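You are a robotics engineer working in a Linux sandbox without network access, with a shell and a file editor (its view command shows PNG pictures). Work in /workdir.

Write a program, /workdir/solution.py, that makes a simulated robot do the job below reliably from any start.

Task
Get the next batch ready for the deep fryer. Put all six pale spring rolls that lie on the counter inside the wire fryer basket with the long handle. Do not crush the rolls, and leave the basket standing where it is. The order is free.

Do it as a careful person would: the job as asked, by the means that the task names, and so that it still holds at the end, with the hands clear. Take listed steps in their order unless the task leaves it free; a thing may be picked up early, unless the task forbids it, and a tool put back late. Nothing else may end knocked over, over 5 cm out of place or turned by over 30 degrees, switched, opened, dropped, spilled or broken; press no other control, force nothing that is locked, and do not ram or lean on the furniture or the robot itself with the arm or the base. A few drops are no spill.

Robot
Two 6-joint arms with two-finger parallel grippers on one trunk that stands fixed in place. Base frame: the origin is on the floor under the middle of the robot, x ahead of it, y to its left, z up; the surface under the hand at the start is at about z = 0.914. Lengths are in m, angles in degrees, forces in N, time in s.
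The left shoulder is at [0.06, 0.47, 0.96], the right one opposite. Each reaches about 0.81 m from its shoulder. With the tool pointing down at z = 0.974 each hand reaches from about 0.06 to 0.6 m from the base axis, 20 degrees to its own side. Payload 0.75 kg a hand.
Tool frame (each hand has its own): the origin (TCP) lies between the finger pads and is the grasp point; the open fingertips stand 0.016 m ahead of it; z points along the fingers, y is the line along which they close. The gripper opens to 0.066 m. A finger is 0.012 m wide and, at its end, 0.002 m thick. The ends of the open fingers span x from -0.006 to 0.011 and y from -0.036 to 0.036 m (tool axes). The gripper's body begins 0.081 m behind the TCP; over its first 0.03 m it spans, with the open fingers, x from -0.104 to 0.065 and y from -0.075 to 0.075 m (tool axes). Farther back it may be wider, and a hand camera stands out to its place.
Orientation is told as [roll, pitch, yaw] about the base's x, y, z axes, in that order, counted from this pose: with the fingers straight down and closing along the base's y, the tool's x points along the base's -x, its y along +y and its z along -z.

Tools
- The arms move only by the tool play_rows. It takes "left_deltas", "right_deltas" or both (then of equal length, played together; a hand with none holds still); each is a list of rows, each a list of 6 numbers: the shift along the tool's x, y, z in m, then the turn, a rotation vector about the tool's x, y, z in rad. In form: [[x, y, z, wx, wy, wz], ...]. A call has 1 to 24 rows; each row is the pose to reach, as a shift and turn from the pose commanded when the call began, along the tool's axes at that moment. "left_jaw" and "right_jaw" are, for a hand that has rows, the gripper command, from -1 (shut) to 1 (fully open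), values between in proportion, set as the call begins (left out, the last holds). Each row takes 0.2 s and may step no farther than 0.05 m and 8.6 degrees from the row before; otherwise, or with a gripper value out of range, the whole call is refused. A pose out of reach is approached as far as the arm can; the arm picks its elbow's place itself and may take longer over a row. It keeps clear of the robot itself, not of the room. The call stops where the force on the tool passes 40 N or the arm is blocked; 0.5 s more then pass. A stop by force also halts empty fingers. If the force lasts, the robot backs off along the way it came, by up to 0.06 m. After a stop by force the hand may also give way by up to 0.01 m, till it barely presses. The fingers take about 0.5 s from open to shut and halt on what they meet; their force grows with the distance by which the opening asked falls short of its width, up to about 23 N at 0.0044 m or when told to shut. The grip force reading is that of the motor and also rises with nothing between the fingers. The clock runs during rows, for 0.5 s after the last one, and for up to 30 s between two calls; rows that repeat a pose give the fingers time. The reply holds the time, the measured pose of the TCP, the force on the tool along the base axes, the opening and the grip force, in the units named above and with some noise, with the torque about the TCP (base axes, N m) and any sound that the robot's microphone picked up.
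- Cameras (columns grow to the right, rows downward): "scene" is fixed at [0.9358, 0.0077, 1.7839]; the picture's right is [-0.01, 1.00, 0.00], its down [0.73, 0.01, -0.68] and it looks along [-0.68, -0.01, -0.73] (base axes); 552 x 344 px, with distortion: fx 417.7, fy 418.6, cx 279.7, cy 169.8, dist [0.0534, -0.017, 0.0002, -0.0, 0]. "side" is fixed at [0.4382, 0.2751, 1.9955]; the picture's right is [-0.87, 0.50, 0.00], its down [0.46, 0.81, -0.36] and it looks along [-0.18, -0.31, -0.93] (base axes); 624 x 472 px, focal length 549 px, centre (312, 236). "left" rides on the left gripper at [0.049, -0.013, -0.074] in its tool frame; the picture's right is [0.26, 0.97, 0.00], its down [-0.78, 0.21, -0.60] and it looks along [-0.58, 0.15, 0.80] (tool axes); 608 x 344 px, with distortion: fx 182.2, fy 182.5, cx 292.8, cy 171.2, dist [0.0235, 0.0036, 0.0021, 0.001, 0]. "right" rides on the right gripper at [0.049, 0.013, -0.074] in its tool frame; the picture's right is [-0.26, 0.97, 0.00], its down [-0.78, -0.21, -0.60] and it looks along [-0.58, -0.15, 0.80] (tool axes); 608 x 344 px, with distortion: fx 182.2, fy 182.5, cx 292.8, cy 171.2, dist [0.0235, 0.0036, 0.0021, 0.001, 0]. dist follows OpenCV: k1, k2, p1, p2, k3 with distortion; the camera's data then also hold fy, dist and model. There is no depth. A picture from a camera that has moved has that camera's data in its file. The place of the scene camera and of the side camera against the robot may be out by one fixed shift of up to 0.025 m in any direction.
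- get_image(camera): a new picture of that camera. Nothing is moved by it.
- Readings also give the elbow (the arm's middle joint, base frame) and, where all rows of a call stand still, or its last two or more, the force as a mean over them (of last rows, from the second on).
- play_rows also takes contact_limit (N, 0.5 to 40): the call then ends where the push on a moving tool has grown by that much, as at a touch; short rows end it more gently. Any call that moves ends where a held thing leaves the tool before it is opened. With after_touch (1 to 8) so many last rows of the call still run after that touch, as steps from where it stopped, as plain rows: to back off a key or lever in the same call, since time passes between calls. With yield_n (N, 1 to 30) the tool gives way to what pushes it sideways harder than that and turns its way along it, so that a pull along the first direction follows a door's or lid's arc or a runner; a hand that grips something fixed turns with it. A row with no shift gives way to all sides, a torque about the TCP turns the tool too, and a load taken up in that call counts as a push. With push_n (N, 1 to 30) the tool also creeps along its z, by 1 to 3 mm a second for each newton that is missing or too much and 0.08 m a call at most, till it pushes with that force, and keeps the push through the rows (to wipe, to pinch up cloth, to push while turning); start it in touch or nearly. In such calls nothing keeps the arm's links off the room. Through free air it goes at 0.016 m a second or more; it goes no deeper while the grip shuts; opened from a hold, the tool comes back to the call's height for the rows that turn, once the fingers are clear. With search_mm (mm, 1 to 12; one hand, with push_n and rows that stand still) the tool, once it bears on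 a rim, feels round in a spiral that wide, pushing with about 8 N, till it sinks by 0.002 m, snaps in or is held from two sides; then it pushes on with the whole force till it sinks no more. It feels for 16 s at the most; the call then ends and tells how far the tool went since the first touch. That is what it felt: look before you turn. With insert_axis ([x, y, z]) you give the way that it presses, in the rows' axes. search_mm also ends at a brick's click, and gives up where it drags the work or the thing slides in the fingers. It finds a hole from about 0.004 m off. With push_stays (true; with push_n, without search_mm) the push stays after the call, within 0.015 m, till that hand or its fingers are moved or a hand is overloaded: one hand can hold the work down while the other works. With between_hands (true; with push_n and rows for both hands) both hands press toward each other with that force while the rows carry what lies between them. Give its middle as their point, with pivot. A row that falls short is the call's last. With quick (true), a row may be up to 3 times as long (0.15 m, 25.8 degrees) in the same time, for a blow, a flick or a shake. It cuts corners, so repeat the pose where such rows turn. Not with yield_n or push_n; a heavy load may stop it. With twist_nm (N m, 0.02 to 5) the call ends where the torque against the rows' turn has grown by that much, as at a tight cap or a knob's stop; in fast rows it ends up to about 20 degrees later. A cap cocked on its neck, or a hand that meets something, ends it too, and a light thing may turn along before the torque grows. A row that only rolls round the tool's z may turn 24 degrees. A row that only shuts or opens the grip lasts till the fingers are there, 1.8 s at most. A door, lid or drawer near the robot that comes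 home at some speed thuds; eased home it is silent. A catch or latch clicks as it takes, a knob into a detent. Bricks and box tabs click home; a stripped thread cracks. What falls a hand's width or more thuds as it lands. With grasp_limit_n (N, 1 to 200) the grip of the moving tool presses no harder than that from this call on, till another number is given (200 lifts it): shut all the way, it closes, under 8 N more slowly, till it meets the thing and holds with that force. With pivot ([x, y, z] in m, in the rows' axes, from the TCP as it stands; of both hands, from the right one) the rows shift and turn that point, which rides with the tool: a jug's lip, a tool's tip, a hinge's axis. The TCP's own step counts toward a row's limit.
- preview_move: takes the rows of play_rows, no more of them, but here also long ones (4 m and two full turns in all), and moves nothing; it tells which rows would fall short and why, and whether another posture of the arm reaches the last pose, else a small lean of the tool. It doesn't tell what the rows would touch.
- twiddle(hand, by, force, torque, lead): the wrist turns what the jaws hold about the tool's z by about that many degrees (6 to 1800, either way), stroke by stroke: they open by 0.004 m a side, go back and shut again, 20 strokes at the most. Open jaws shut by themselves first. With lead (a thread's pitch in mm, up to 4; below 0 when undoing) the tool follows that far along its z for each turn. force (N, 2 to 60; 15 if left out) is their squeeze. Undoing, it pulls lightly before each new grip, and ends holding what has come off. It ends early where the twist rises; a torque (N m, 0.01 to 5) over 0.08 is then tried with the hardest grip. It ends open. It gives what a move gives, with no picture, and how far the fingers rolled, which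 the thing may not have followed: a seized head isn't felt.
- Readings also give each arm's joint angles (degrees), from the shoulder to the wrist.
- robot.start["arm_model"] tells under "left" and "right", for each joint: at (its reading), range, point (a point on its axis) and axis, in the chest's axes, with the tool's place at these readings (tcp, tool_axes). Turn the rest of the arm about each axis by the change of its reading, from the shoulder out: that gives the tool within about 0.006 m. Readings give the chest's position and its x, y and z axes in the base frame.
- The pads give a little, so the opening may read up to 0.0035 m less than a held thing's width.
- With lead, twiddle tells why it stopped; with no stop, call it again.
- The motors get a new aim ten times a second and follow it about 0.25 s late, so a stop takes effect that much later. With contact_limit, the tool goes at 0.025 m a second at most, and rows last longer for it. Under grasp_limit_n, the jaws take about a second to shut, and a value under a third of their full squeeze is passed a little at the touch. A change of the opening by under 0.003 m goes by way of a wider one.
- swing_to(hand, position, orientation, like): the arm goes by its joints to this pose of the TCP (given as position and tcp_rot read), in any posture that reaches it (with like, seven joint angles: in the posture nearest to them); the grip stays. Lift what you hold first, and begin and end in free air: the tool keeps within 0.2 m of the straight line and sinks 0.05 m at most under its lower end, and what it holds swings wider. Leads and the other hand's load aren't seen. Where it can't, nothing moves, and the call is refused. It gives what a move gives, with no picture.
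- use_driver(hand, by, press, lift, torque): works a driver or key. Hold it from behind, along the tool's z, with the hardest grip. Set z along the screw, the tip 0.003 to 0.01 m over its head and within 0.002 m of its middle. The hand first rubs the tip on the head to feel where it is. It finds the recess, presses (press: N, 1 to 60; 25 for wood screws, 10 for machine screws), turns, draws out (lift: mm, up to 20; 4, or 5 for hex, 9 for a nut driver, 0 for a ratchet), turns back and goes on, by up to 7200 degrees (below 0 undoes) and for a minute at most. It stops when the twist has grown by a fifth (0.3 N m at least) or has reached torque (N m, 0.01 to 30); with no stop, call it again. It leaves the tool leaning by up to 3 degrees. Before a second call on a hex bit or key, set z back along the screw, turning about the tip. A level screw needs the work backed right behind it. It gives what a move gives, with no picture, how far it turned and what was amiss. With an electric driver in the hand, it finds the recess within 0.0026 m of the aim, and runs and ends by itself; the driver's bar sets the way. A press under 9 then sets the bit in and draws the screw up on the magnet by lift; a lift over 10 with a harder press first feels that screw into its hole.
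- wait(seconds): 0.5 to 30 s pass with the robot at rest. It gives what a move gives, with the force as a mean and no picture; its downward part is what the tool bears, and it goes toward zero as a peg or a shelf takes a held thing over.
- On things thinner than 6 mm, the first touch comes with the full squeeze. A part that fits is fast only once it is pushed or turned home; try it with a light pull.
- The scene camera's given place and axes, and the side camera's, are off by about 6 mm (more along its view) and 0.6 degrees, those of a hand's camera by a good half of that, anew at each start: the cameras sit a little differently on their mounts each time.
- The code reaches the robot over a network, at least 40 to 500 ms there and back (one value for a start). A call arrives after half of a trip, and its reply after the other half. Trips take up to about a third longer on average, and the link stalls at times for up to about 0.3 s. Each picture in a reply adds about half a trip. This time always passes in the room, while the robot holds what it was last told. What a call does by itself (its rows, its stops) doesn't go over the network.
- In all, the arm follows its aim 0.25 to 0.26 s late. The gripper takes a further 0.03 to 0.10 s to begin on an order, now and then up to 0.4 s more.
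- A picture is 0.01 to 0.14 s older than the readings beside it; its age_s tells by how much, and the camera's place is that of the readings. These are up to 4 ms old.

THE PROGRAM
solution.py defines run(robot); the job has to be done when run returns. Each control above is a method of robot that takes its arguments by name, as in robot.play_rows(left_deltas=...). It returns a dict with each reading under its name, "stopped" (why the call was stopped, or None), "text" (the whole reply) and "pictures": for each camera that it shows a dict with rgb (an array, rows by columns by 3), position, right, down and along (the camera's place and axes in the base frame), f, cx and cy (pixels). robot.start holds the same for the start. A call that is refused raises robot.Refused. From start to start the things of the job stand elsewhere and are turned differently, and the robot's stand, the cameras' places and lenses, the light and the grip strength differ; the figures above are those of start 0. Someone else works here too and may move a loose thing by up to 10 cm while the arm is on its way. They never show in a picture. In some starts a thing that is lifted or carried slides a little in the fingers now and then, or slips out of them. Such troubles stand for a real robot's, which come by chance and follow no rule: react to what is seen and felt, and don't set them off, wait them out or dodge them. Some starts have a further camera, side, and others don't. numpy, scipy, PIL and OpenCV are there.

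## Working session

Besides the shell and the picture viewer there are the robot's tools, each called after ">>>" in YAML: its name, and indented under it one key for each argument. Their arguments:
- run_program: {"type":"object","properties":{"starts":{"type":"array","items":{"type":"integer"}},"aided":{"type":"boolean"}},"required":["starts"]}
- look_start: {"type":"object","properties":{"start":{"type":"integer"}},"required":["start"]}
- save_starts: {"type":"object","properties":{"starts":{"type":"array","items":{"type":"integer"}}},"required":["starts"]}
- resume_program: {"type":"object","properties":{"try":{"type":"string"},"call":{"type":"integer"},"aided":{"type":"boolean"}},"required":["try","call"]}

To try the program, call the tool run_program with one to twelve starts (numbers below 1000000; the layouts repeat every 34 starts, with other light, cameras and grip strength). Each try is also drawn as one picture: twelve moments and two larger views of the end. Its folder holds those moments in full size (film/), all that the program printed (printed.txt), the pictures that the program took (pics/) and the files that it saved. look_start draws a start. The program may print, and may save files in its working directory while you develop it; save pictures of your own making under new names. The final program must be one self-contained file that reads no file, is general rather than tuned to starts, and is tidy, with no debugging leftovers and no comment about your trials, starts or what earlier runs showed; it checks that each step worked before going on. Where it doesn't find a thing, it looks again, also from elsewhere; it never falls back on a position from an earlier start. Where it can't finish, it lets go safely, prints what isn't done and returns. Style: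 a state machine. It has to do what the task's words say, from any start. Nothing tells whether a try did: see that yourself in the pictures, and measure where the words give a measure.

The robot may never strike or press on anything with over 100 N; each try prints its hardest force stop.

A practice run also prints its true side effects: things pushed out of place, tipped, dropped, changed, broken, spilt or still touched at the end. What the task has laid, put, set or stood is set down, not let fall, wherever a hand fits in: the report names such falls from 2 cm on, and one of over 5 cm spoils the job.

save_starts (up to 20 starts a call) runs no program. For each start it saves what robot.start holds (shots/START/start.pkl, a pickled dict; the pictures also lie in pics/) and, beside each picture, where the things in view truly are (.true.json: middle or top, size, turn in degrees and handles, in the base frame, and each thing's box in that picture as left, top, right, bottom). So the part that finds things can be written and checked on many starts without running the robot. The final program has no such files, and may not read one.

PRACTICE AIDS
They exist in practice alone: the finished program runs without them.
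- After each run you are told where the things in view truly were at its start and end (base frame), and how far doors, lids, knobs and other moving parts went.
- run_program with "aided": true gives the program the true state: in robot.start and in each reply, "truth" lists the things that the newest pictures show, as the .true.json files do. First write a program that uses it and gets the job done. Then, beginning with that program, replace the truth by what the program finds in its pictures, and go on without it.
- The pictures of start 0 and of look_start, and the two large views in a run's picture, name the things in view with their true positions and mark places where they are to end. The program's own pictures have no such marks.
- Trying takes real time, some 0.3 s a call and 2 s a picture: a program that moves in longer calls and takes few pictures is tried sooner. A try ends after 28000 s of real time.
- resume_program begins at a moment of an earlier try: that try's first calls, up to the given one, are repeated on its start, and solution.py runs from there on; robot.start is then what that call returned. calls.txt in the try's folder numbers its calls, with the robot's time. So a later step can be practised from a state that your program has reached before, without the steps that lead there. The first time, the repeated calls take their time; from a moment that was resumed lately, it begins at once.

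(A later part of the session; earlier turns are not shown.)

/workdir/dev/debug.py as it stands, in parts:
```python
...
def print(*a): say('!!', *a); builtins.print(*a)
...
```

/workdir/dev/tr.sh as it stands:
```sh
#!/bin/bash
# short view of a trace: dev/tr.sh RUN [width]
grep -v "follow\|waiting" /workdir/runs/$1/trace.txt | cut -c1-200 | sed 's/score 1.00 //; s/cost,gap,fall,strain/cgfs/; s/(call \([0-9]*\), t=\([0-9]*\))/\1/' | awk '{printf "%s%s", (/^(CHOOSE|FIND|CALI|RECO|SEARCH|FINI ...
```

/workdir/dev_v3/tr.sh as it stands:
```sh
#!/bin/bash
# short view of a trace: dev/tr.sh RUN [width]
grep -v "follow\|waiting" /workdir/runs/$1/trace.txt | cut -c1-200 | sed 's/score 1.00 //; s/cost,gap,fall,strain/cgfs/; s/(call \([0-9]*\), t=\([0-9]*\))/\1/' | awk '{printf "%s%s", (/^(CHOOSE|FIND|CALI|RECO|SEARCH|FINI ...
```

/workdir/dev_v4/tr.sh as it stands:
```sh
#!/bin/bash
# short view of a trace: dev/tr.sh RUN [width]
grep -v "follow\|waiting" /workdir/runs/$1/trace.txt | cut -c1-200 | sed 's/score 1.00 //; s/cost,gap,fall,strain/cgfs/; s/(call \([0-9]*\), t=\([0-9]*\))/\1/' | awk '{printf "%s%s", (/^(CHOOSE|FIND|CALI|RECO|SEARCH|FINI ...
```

```bash
cd /workdir; for s in 117 152 189 229 271 276 329 371 386 410; do echo "== $s: $(grep -c RECOVER runs/019_start$s/trace.txt) recover, $(grep -c SEARCH runs/019_start$s/trace.txt) search, $(grep -c 'BASKET ' runs/019_start$s/trace.txt) basket, approach $(grep -c ^APPROACH runs/019_start$s/trace.txt) grasp $(grep -c ^GRASP runs/019_start$s/trace.txt) carry $(grep -c ^CARRY runs/019_start$s/trace.txt) slid: $(grep -o 'slid [0-9.]*' runs/019_start$s/trace.txt | awk '$2>0{printf "%s ",$2}') $(tail -1 runs/019_start$s/trace.txt)"; done; ls runs/019_start371; dev/tr.sh 019_start371 700
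```

```text
== 117: 0 recover, 1 search, 1 basket, approach 6 grasp 6 carry 6 slid:  real 920 s, cpu 85 s
== 152: 0 recover, 1 search, 1 basket, approach 6 grasp 6 carry 6 slid: 3.5 3.0 11.4  real 887 s, cpu 95 s
== 189: 0 recover, 1 search, 1 basket, approach 6 grasp 6 carry 6 slid:  real 861 s, cpu 95 s
== 229: 0 recover, 1 search, 1 basket, approach 8 grasp 8 carry 6 slid:  real 1102 s, cpu 145 s
== 271: 0 recover, 1 search, 1 basket, approach 8 grasp 8 carry 6 slid: 1.6  real 1150 s, cpu 117 s
== 276: 0 recover, 1 search, 1 basket, approach 6 grasp 6 carry 6 slid: 7.2 5.2  real 948 s, cpu 95 s
== 329: 0 recover, 1 search, 1 basket, approach 6 grasp 6 carry 6 slid: 6.0  real 973 s, cpu 96 s
== 371: 0 recover, 2 search, 1 basket, approach 7 grasp 7 carry 6 slid:  real 1123 s, cpu 99 s
== 386: 0 recover, 1 search, 1 basket, approach 6 grasp 6 carry 6 slid: 10.0  real 942 s, cpu 105 s
== 410: 0 recover, 1 search, 1 basket, approach 6 grasp 6 carry 6 slid: 2.5 6.0  real 917 s, cpu 93 s
calls.txt
film
film.png
log.pkl
pics
printed.txt
solution.py
trace.txt

FIND_BASKET 0 | basket at [546.6 -5.5] -8.9 []
CALIBRATE 2 | basket at [536.6 -11.6] -7.8 [] | misfit [0.2 0.3 0.4 0.3 0.5 0.6 0.5 0.5 0.5 0.5] shares [0.83, 0.51] | left [-0.1 -0.2 0.2 0.3 0.2 0.2 0.5 1.6 1.6 1.5 0.4 -4.8 -0. 0.1 0.2] | right [ 0.7 0.5 -0.4 -3. 2. -2.2 -0.4 -1.5 1.5 5. -3.2 -6.4 -0.3 0.3 -0.2]
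CHOOSE 32 | plan left [352.4 180.3] [ 43.5 -11.7 -80.3 -10.4 41.8 6. 22.6 -11.1] cost 25 |APPROACH 34 | sight 36 [348.9 179.9] 99 | way [ 0. 0. 62. 0. 22.6 -11.1] cost,gap [ 2.5 40. ] |GRASP 37 | sight 40 [349.1 179.5] 99 | close 43 -> 0.0261 3.7 N |CARRY 45 | held 48 [13.9 4. 22.3] slid 0.0 w 0.0261 [] | place [ 44.2 -11.6 -80.7 -12.3 40.7 3. 22.3 0. ] cgfs [15.5 18.2 12.8 0. ] |SET_DOWN 49 |INSPECT 57
CHOOSE 59 | plan left [538.6 193.8] [ 19.4 -14.4 -74.8 -10.6 24.8 3.1 32.7 -20.3] cost 31 |APPROACH 61 | sight 63 [540.8 191.9] 77 | way [ 1. 0. 62. 0. 32.7 -20.3] cost,gap [ 7.5 76.4] |GRASP 64 | sight 67 [540.7 191.7] 76 | close 72 -> 0.0254 4.6 N |CARRY 74 | held 76 [19.2 -1.6 33.1] slid 0.0 w 0.0238 [] | place [ 19.4 -14.5 -74.8 -10.2 24.7 3. 33.1 0. ] cgfs [23.2 14.2 12.8 0. ] |SET_DOWN 77 |INSPECT 85
CHOOSE 87 | plan right [ 433.8 -344.4] [ 31.2 11.4 98.1 -4.9 -35.4 6.2 23.6 -25.9] cost 29 |APPROACH 90 | sight 92 [ 439.7 -343.1] 146 | way [ 0. 0. 62. 0. 23.6 -25.9] cost,gap [ 5.1 175.1] |GRASP 93 | sight 96 [ 439.5 -343.1] 146 | close 99 -> 0.0241 3.9 N |CARRY 101 | held 103 [24.9 -3. 23.3] slid 0.0 w 0.0241 [] | place [ 30.7 10.7 96. -6.5 -34.2 3. 23.3 0. ] cgfs [21.1 18. 11.5 0. ] |SET_DOWN 104 |INSPECT 112
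CHOOSE 114 | plan left [455.4 171.8] RELAY [370. 140.] 90.0 (15, 0) cost 75 |APPROACH 117 | sight 119 [452.3 170.1] 128 | way [ 1. 0. 62. 0. 15. 0.] cost,gap [ 0.9 31.9] |GRASP 120 | sight 123 [452.7 170.8] 129 | close 129 -> 0.0257 4.1 N |LAY_ASIDE 131 | held 133 [ 0.9 7.9 15.2] slid 0.0 w 0.0257 []
CHOOSE 140 | plan left [371.9 140.9] [ -2.1 -30.8 25. -30. -27.9 4.8 10. -17.9] cost 49 |APPROACH 142 | sight 145 [369.2 140.2] 91 | way [ 0. 0. 62. 0. 10. -17.9] cost,gap [ 2. 21.6] |GRASP 146 | sight 149 [369.7 141.2] 90 | close 156 -> 0.0264 5.3 N |CARRY 158 | held 160 [18.9 3.7 10.1] slid 0.0 w 0.0264 [] | place [ -2.3 -31.9 29.1 -26.7 -30.1 3. 10.1 0. ] cgfs [45.3 12.1 8.1 0.3] |SET_DOWN 161 |INSPECT 169
CHOOSE 171 | plan right [ 375. -243.] [-10.5 32. -10. -28.3 23.9 3. 15.5 -27. ] cost 47 |APPROACH 174 | sight 176 [ 377.5 -244.8] 6 | way [ 0. 0. 62. 0. 15.5 -27. ] cost,gap [ 3.7 81.6] |GRASP 177 | sight 180 [ 381.7 -243.9] 7 | close 186 -> 0.0254 4.0 N |CARRY 188 | held 190 [24.2 0.1 15.8] slid 0.0 w 0.0254 [] | place [-10. 30.7 -9.7 -26.8 23.9 3.4 15.8 0. ] cgfs [44.3 12.4 11.1 0. ] |SET_DOWN 191 |INSPECT 199
CHOOSE 201
SEARCH 203
CHOOSE 206 | plan right [ 518.1 -211.3] [-30.2 3.3 59.4 -43.5 2.1 3. -8.6 -25.9] cost 52 |APPROACH 208 | sight 210 [ 522.9 -207.2] 59 | way [ 1. 0. 62. 0. -8.6 -25.9] cost,gap [ 3.3 86.8] |GRASP 211 | sight 214 [ 520.3 -212.2] 60 | close 217 -> 0.0238 3.9 N |CARRY 219 | held 222 [22.9 8. -8.7] slid 0.0 w 0.0228 [] | place [-39.6 2.8 64.3 -42.4 6.3 3.9 -8.7 0. ] cgfs [53.3 11.9 11.7 0. ] |SET_DOWN 223 |INSPECT 231
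CHOOSE 233
SEARCH 235
FINISH 236 |!! Done: 6 rolls are in the basket. |real 1123 s, cpu 99 s
```

View /workdir/runs/019_start371/film.png

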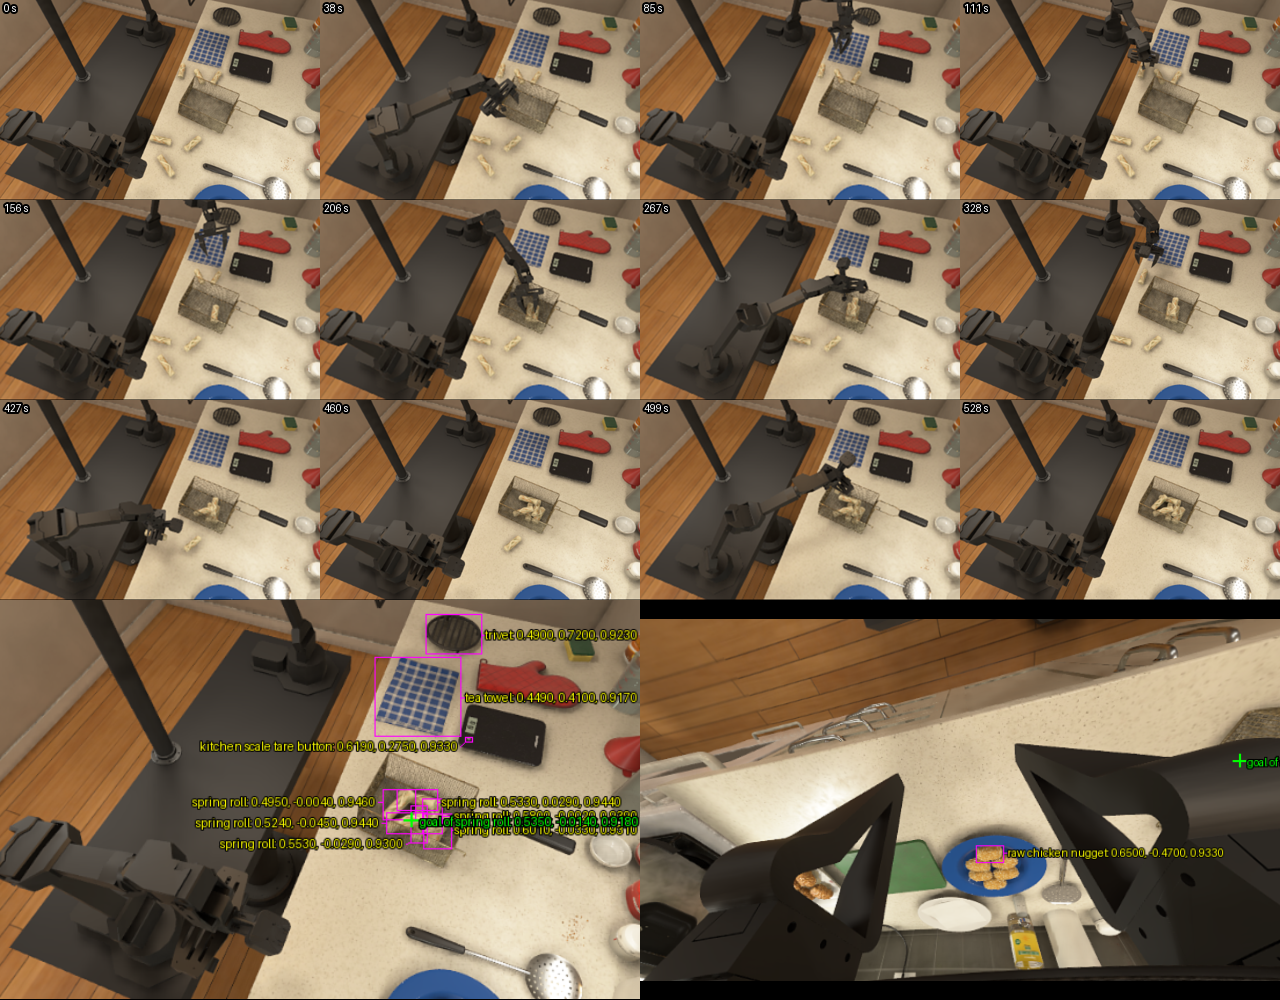

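```bash
cd /workdir; for s in 117 152 189 229 271 276 329 386 410; do echo "$s: $(grep -A1 '^GRASP' runs/019_start$s/trace.txt | grep -o 'sight [0-9]* \[[^]]*\]' | sed 's/sight [0-9]* //; s/\.[0-9]//g; s/  */ /g' | tr '\n' ' ')"; grep -h "cgfs\|cost,gap,fall" runs/019_start$s/trace.txt | sed 's/.*strain//' | tr '\n' ' ' | sed 's/  */ /g'; echo; done; grep -h "err mm" runs/019_start*/trace.txt | sed 's/.*err mm//; s/[][]//g' | awk '{d=sqrt($1*$1+$2*$2); if(d>m)m=d; s+=d; n++; if($3<zl)zl=$3; if($3>zh)zh=$3; if($5>F)F=$5} END{print "xy mean",s/n,"max",m,"z",zl,zh,"Fmax",F}'; grep -h "close" runs/019_start*/trace.txt | awk '{print $4,$5}' | sort -n | sed -n '1,4p;$p'
```

```text
117: [574 221] [600 150] [430 158] [ 523. -351] [ 417 -307] [ 561 -210] 
 [23. 12.5 12.7 0.2] [31.8 12. 13.9 0.2] [27.1 12.3 12.6 0. ] [37.1 17.5 10.8 0. ] [22.9 13. 14.8 0. ] [22.2 15.3 12.4 0. ] 
152: [496 172] [362 130] [531 77] [ 466 -395] [ 358 -309] [ 507 -189] 
 [14.4 19. 12.6 0. ] [26.5 12.3 13.3 0. ] [42.7 13.1 19.6 0. ] [15.1 18.1 8.2 0. ] [34.1 13.5 12.1 0. ] [31.6 14.4 8.8 0. ] 
189: [ 530 -323] [ 431. -156] [ 692 -140] [622 199. ] [409 203] [539 204] 
 [16.8 18. 13.5 0. ] [38.5 11.9 12.8 0. ] [40. 12.2 17.7 0. ] [40.6 11.5 14.5 0. ] [24.8 17.7 10.6 0. ] [24.1 20.2 10.4 0. ] 
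229: [413 140. ] [531 105] [418 105] [ 573 -412] [ 424 -335] [ 521 -278] [651 124] [463 64] 
 [12.4 18. 6.8 0. ] [18.4 18. 9.5 0. ] [14.9 21.3 4.9 0. ] [17.4 19.1 8.9 0. ] [24. 18.1 9.2 0. ] [36. 28.5 13.7 0. ] 
271: [ 532 -268] [401 -75] [ 397 -163] [524 -82] [369 -99] [662. 288] [507 244] [407 250] 
 [19.4 17.8 11. 0. ] [21.2 18. 9.5 0. ] [11.3 18.7 4.6 0. ] [21.2 19.8 9.3 0. ] [25.1 18. 7.3 0. ] [27.9 12.4 12. 0. ] 
276: [397 223] [481 219] [532. 210] [ 422 -254] [ 619 -198] [ 524 -220] 
 [17.9 15.7 13.6 0. ] [22.7 12.1 13. 0. ] [21.2 17.9 12.1 0. ] [40.5 12.2 10. 0. ] [50.1 12. 14.3 0.2] [56.2 10.9 6.5 0.3] 
329: [ 437 -219] [ 583 -222] [ 555 -126] [510 234] [604 191] [434 186. ] 
 [10.5 18. 11.7 0. ] [15.6 18.3 12.1 0. ] [32.7 12.9 12.7 0. ] [46.3 10.8 13.9 0.1] [18.7 16.5 8.9 0. ] [40.9 12.1 11.3 0.2] 
386: [331 205] [579 194] [446 184] [ 469. -362] [ 340 -242] [ 508 -143] 
 [14.9 18. 14. 0. ] [16. 17.5 5.9 0. ] [19.8 19.1 10.4 0. ] [24.4 19.5 11.3 0. ] [26. 17.9 12.2 0.1] [35.9 17.1 13. 0.3] 
410: [456 148] [589 132] [405 70] [ 441 -411] [ 371 -246] [ 473 -264] 
 [16.3 14.6 12.2 0. ] [20.6 12. 10.8 0. ] [25.7 13. 10.9 0. ] [20.4 15.1 10.4 0. ] [20.8 18. 5.5 0. ] [41.1 16.4 8.7 0. ] 
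xy mean 1.22372 max 4.02244 z -3.7 11.7 Fmax 35
0.0218 4.2
0.0218 5.6
0.0218 6.2
0.0220 6.6
0.0270 4.4
```

```bash
cd /workdir; ls runs/019_start371/film; cat > dev/t_diff.py <<'E'
import sys,glob,cv2,numpy as np
tiles=[]
for d in sys.argv[1:]:
    f=sorted(glob.glob(d+'/film/*.png'))
    a,b=[cv2.GaussianBlur(cv2.imread(x).astype(np.float32),(0,0),1.2) for x in (f[0],f[11])]
    m=np.abs(a-b).max(2)>28
    t=(a*.6).astype(np.uint8); t[m]=(0,0,255); t=cv2.resize(t,(320,200)); cv2.putText(t,d[5:],(2,12),0,.4,(255,255,255)); tiles.append(t)
while len(tiles)%5: tiles.append(tiles[0]*0)
cv2.imwrite('pics/diff.png',np.vstack([np.hstack(tiles[i:i+5]) for i in range(0,len(tiles),5)]))
E
python3 dev/t_diff.py runs/019_* runs/017_* runs/015_* runs/014_*
```

```text
00_0s.png
01_38s.png
02_85s.png
03_111s.png
04_156s.png
05_206s.png
06_267s.png
07_328s.png
08_427s.png
09_460s.png
10_499s.png
11_528s.png
```

View /workdir/pics/diff.png

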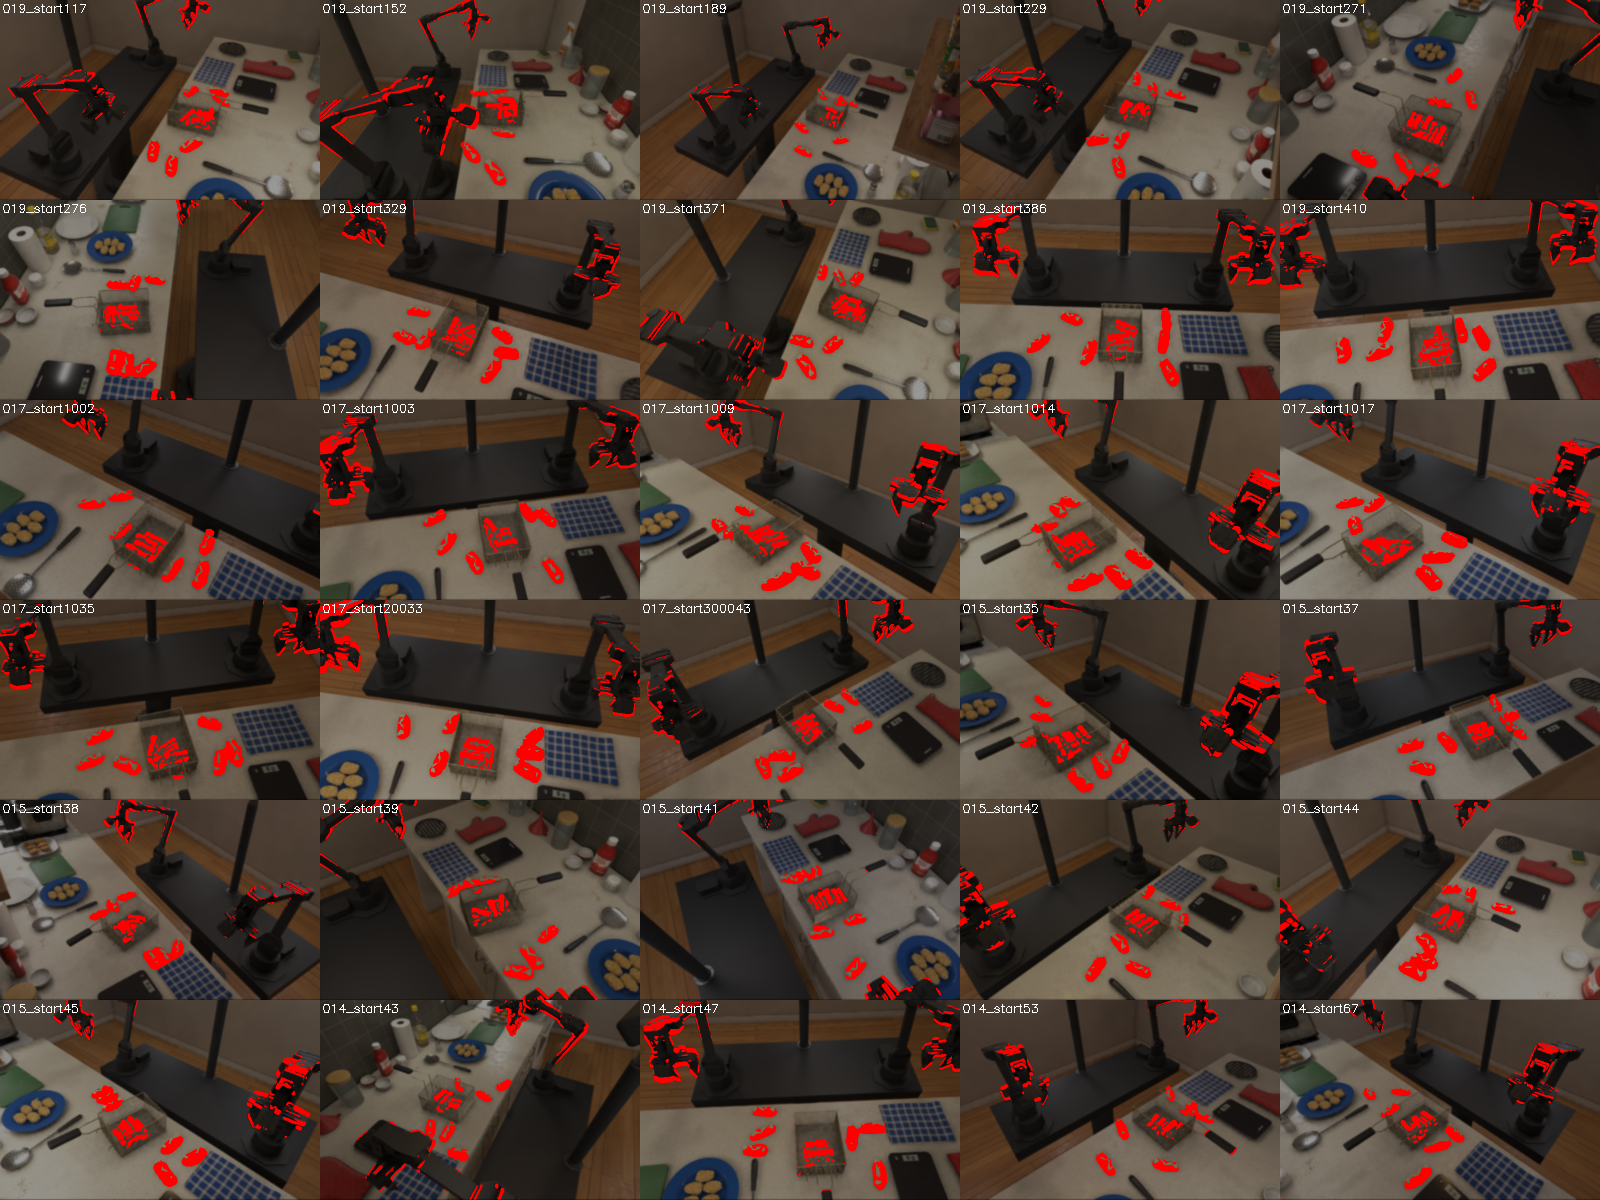

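```bash
cd /workdir
python3 -c "
import numpy as np
r=np.random.default_rng(5); L=r.permutation(34); s=[int(34*r.integers(20,29000)+l) for l in L]; print(s[:12]); print(s[12:24]); print(s[24:])"
```

```text
[224669, 537151, 882982, 871630, 860076, 302659, 18936, 767404, 697789, 760319, 1865, 37995]
[496671, 330916, 430925, 918328, 200943, 520903, 320832, 291339, 795069, 151666, 312461, 117724]
[147556, 277562, 688929, 571724, 442630, 167726, 787887, 788713, 232740, 59500]
```

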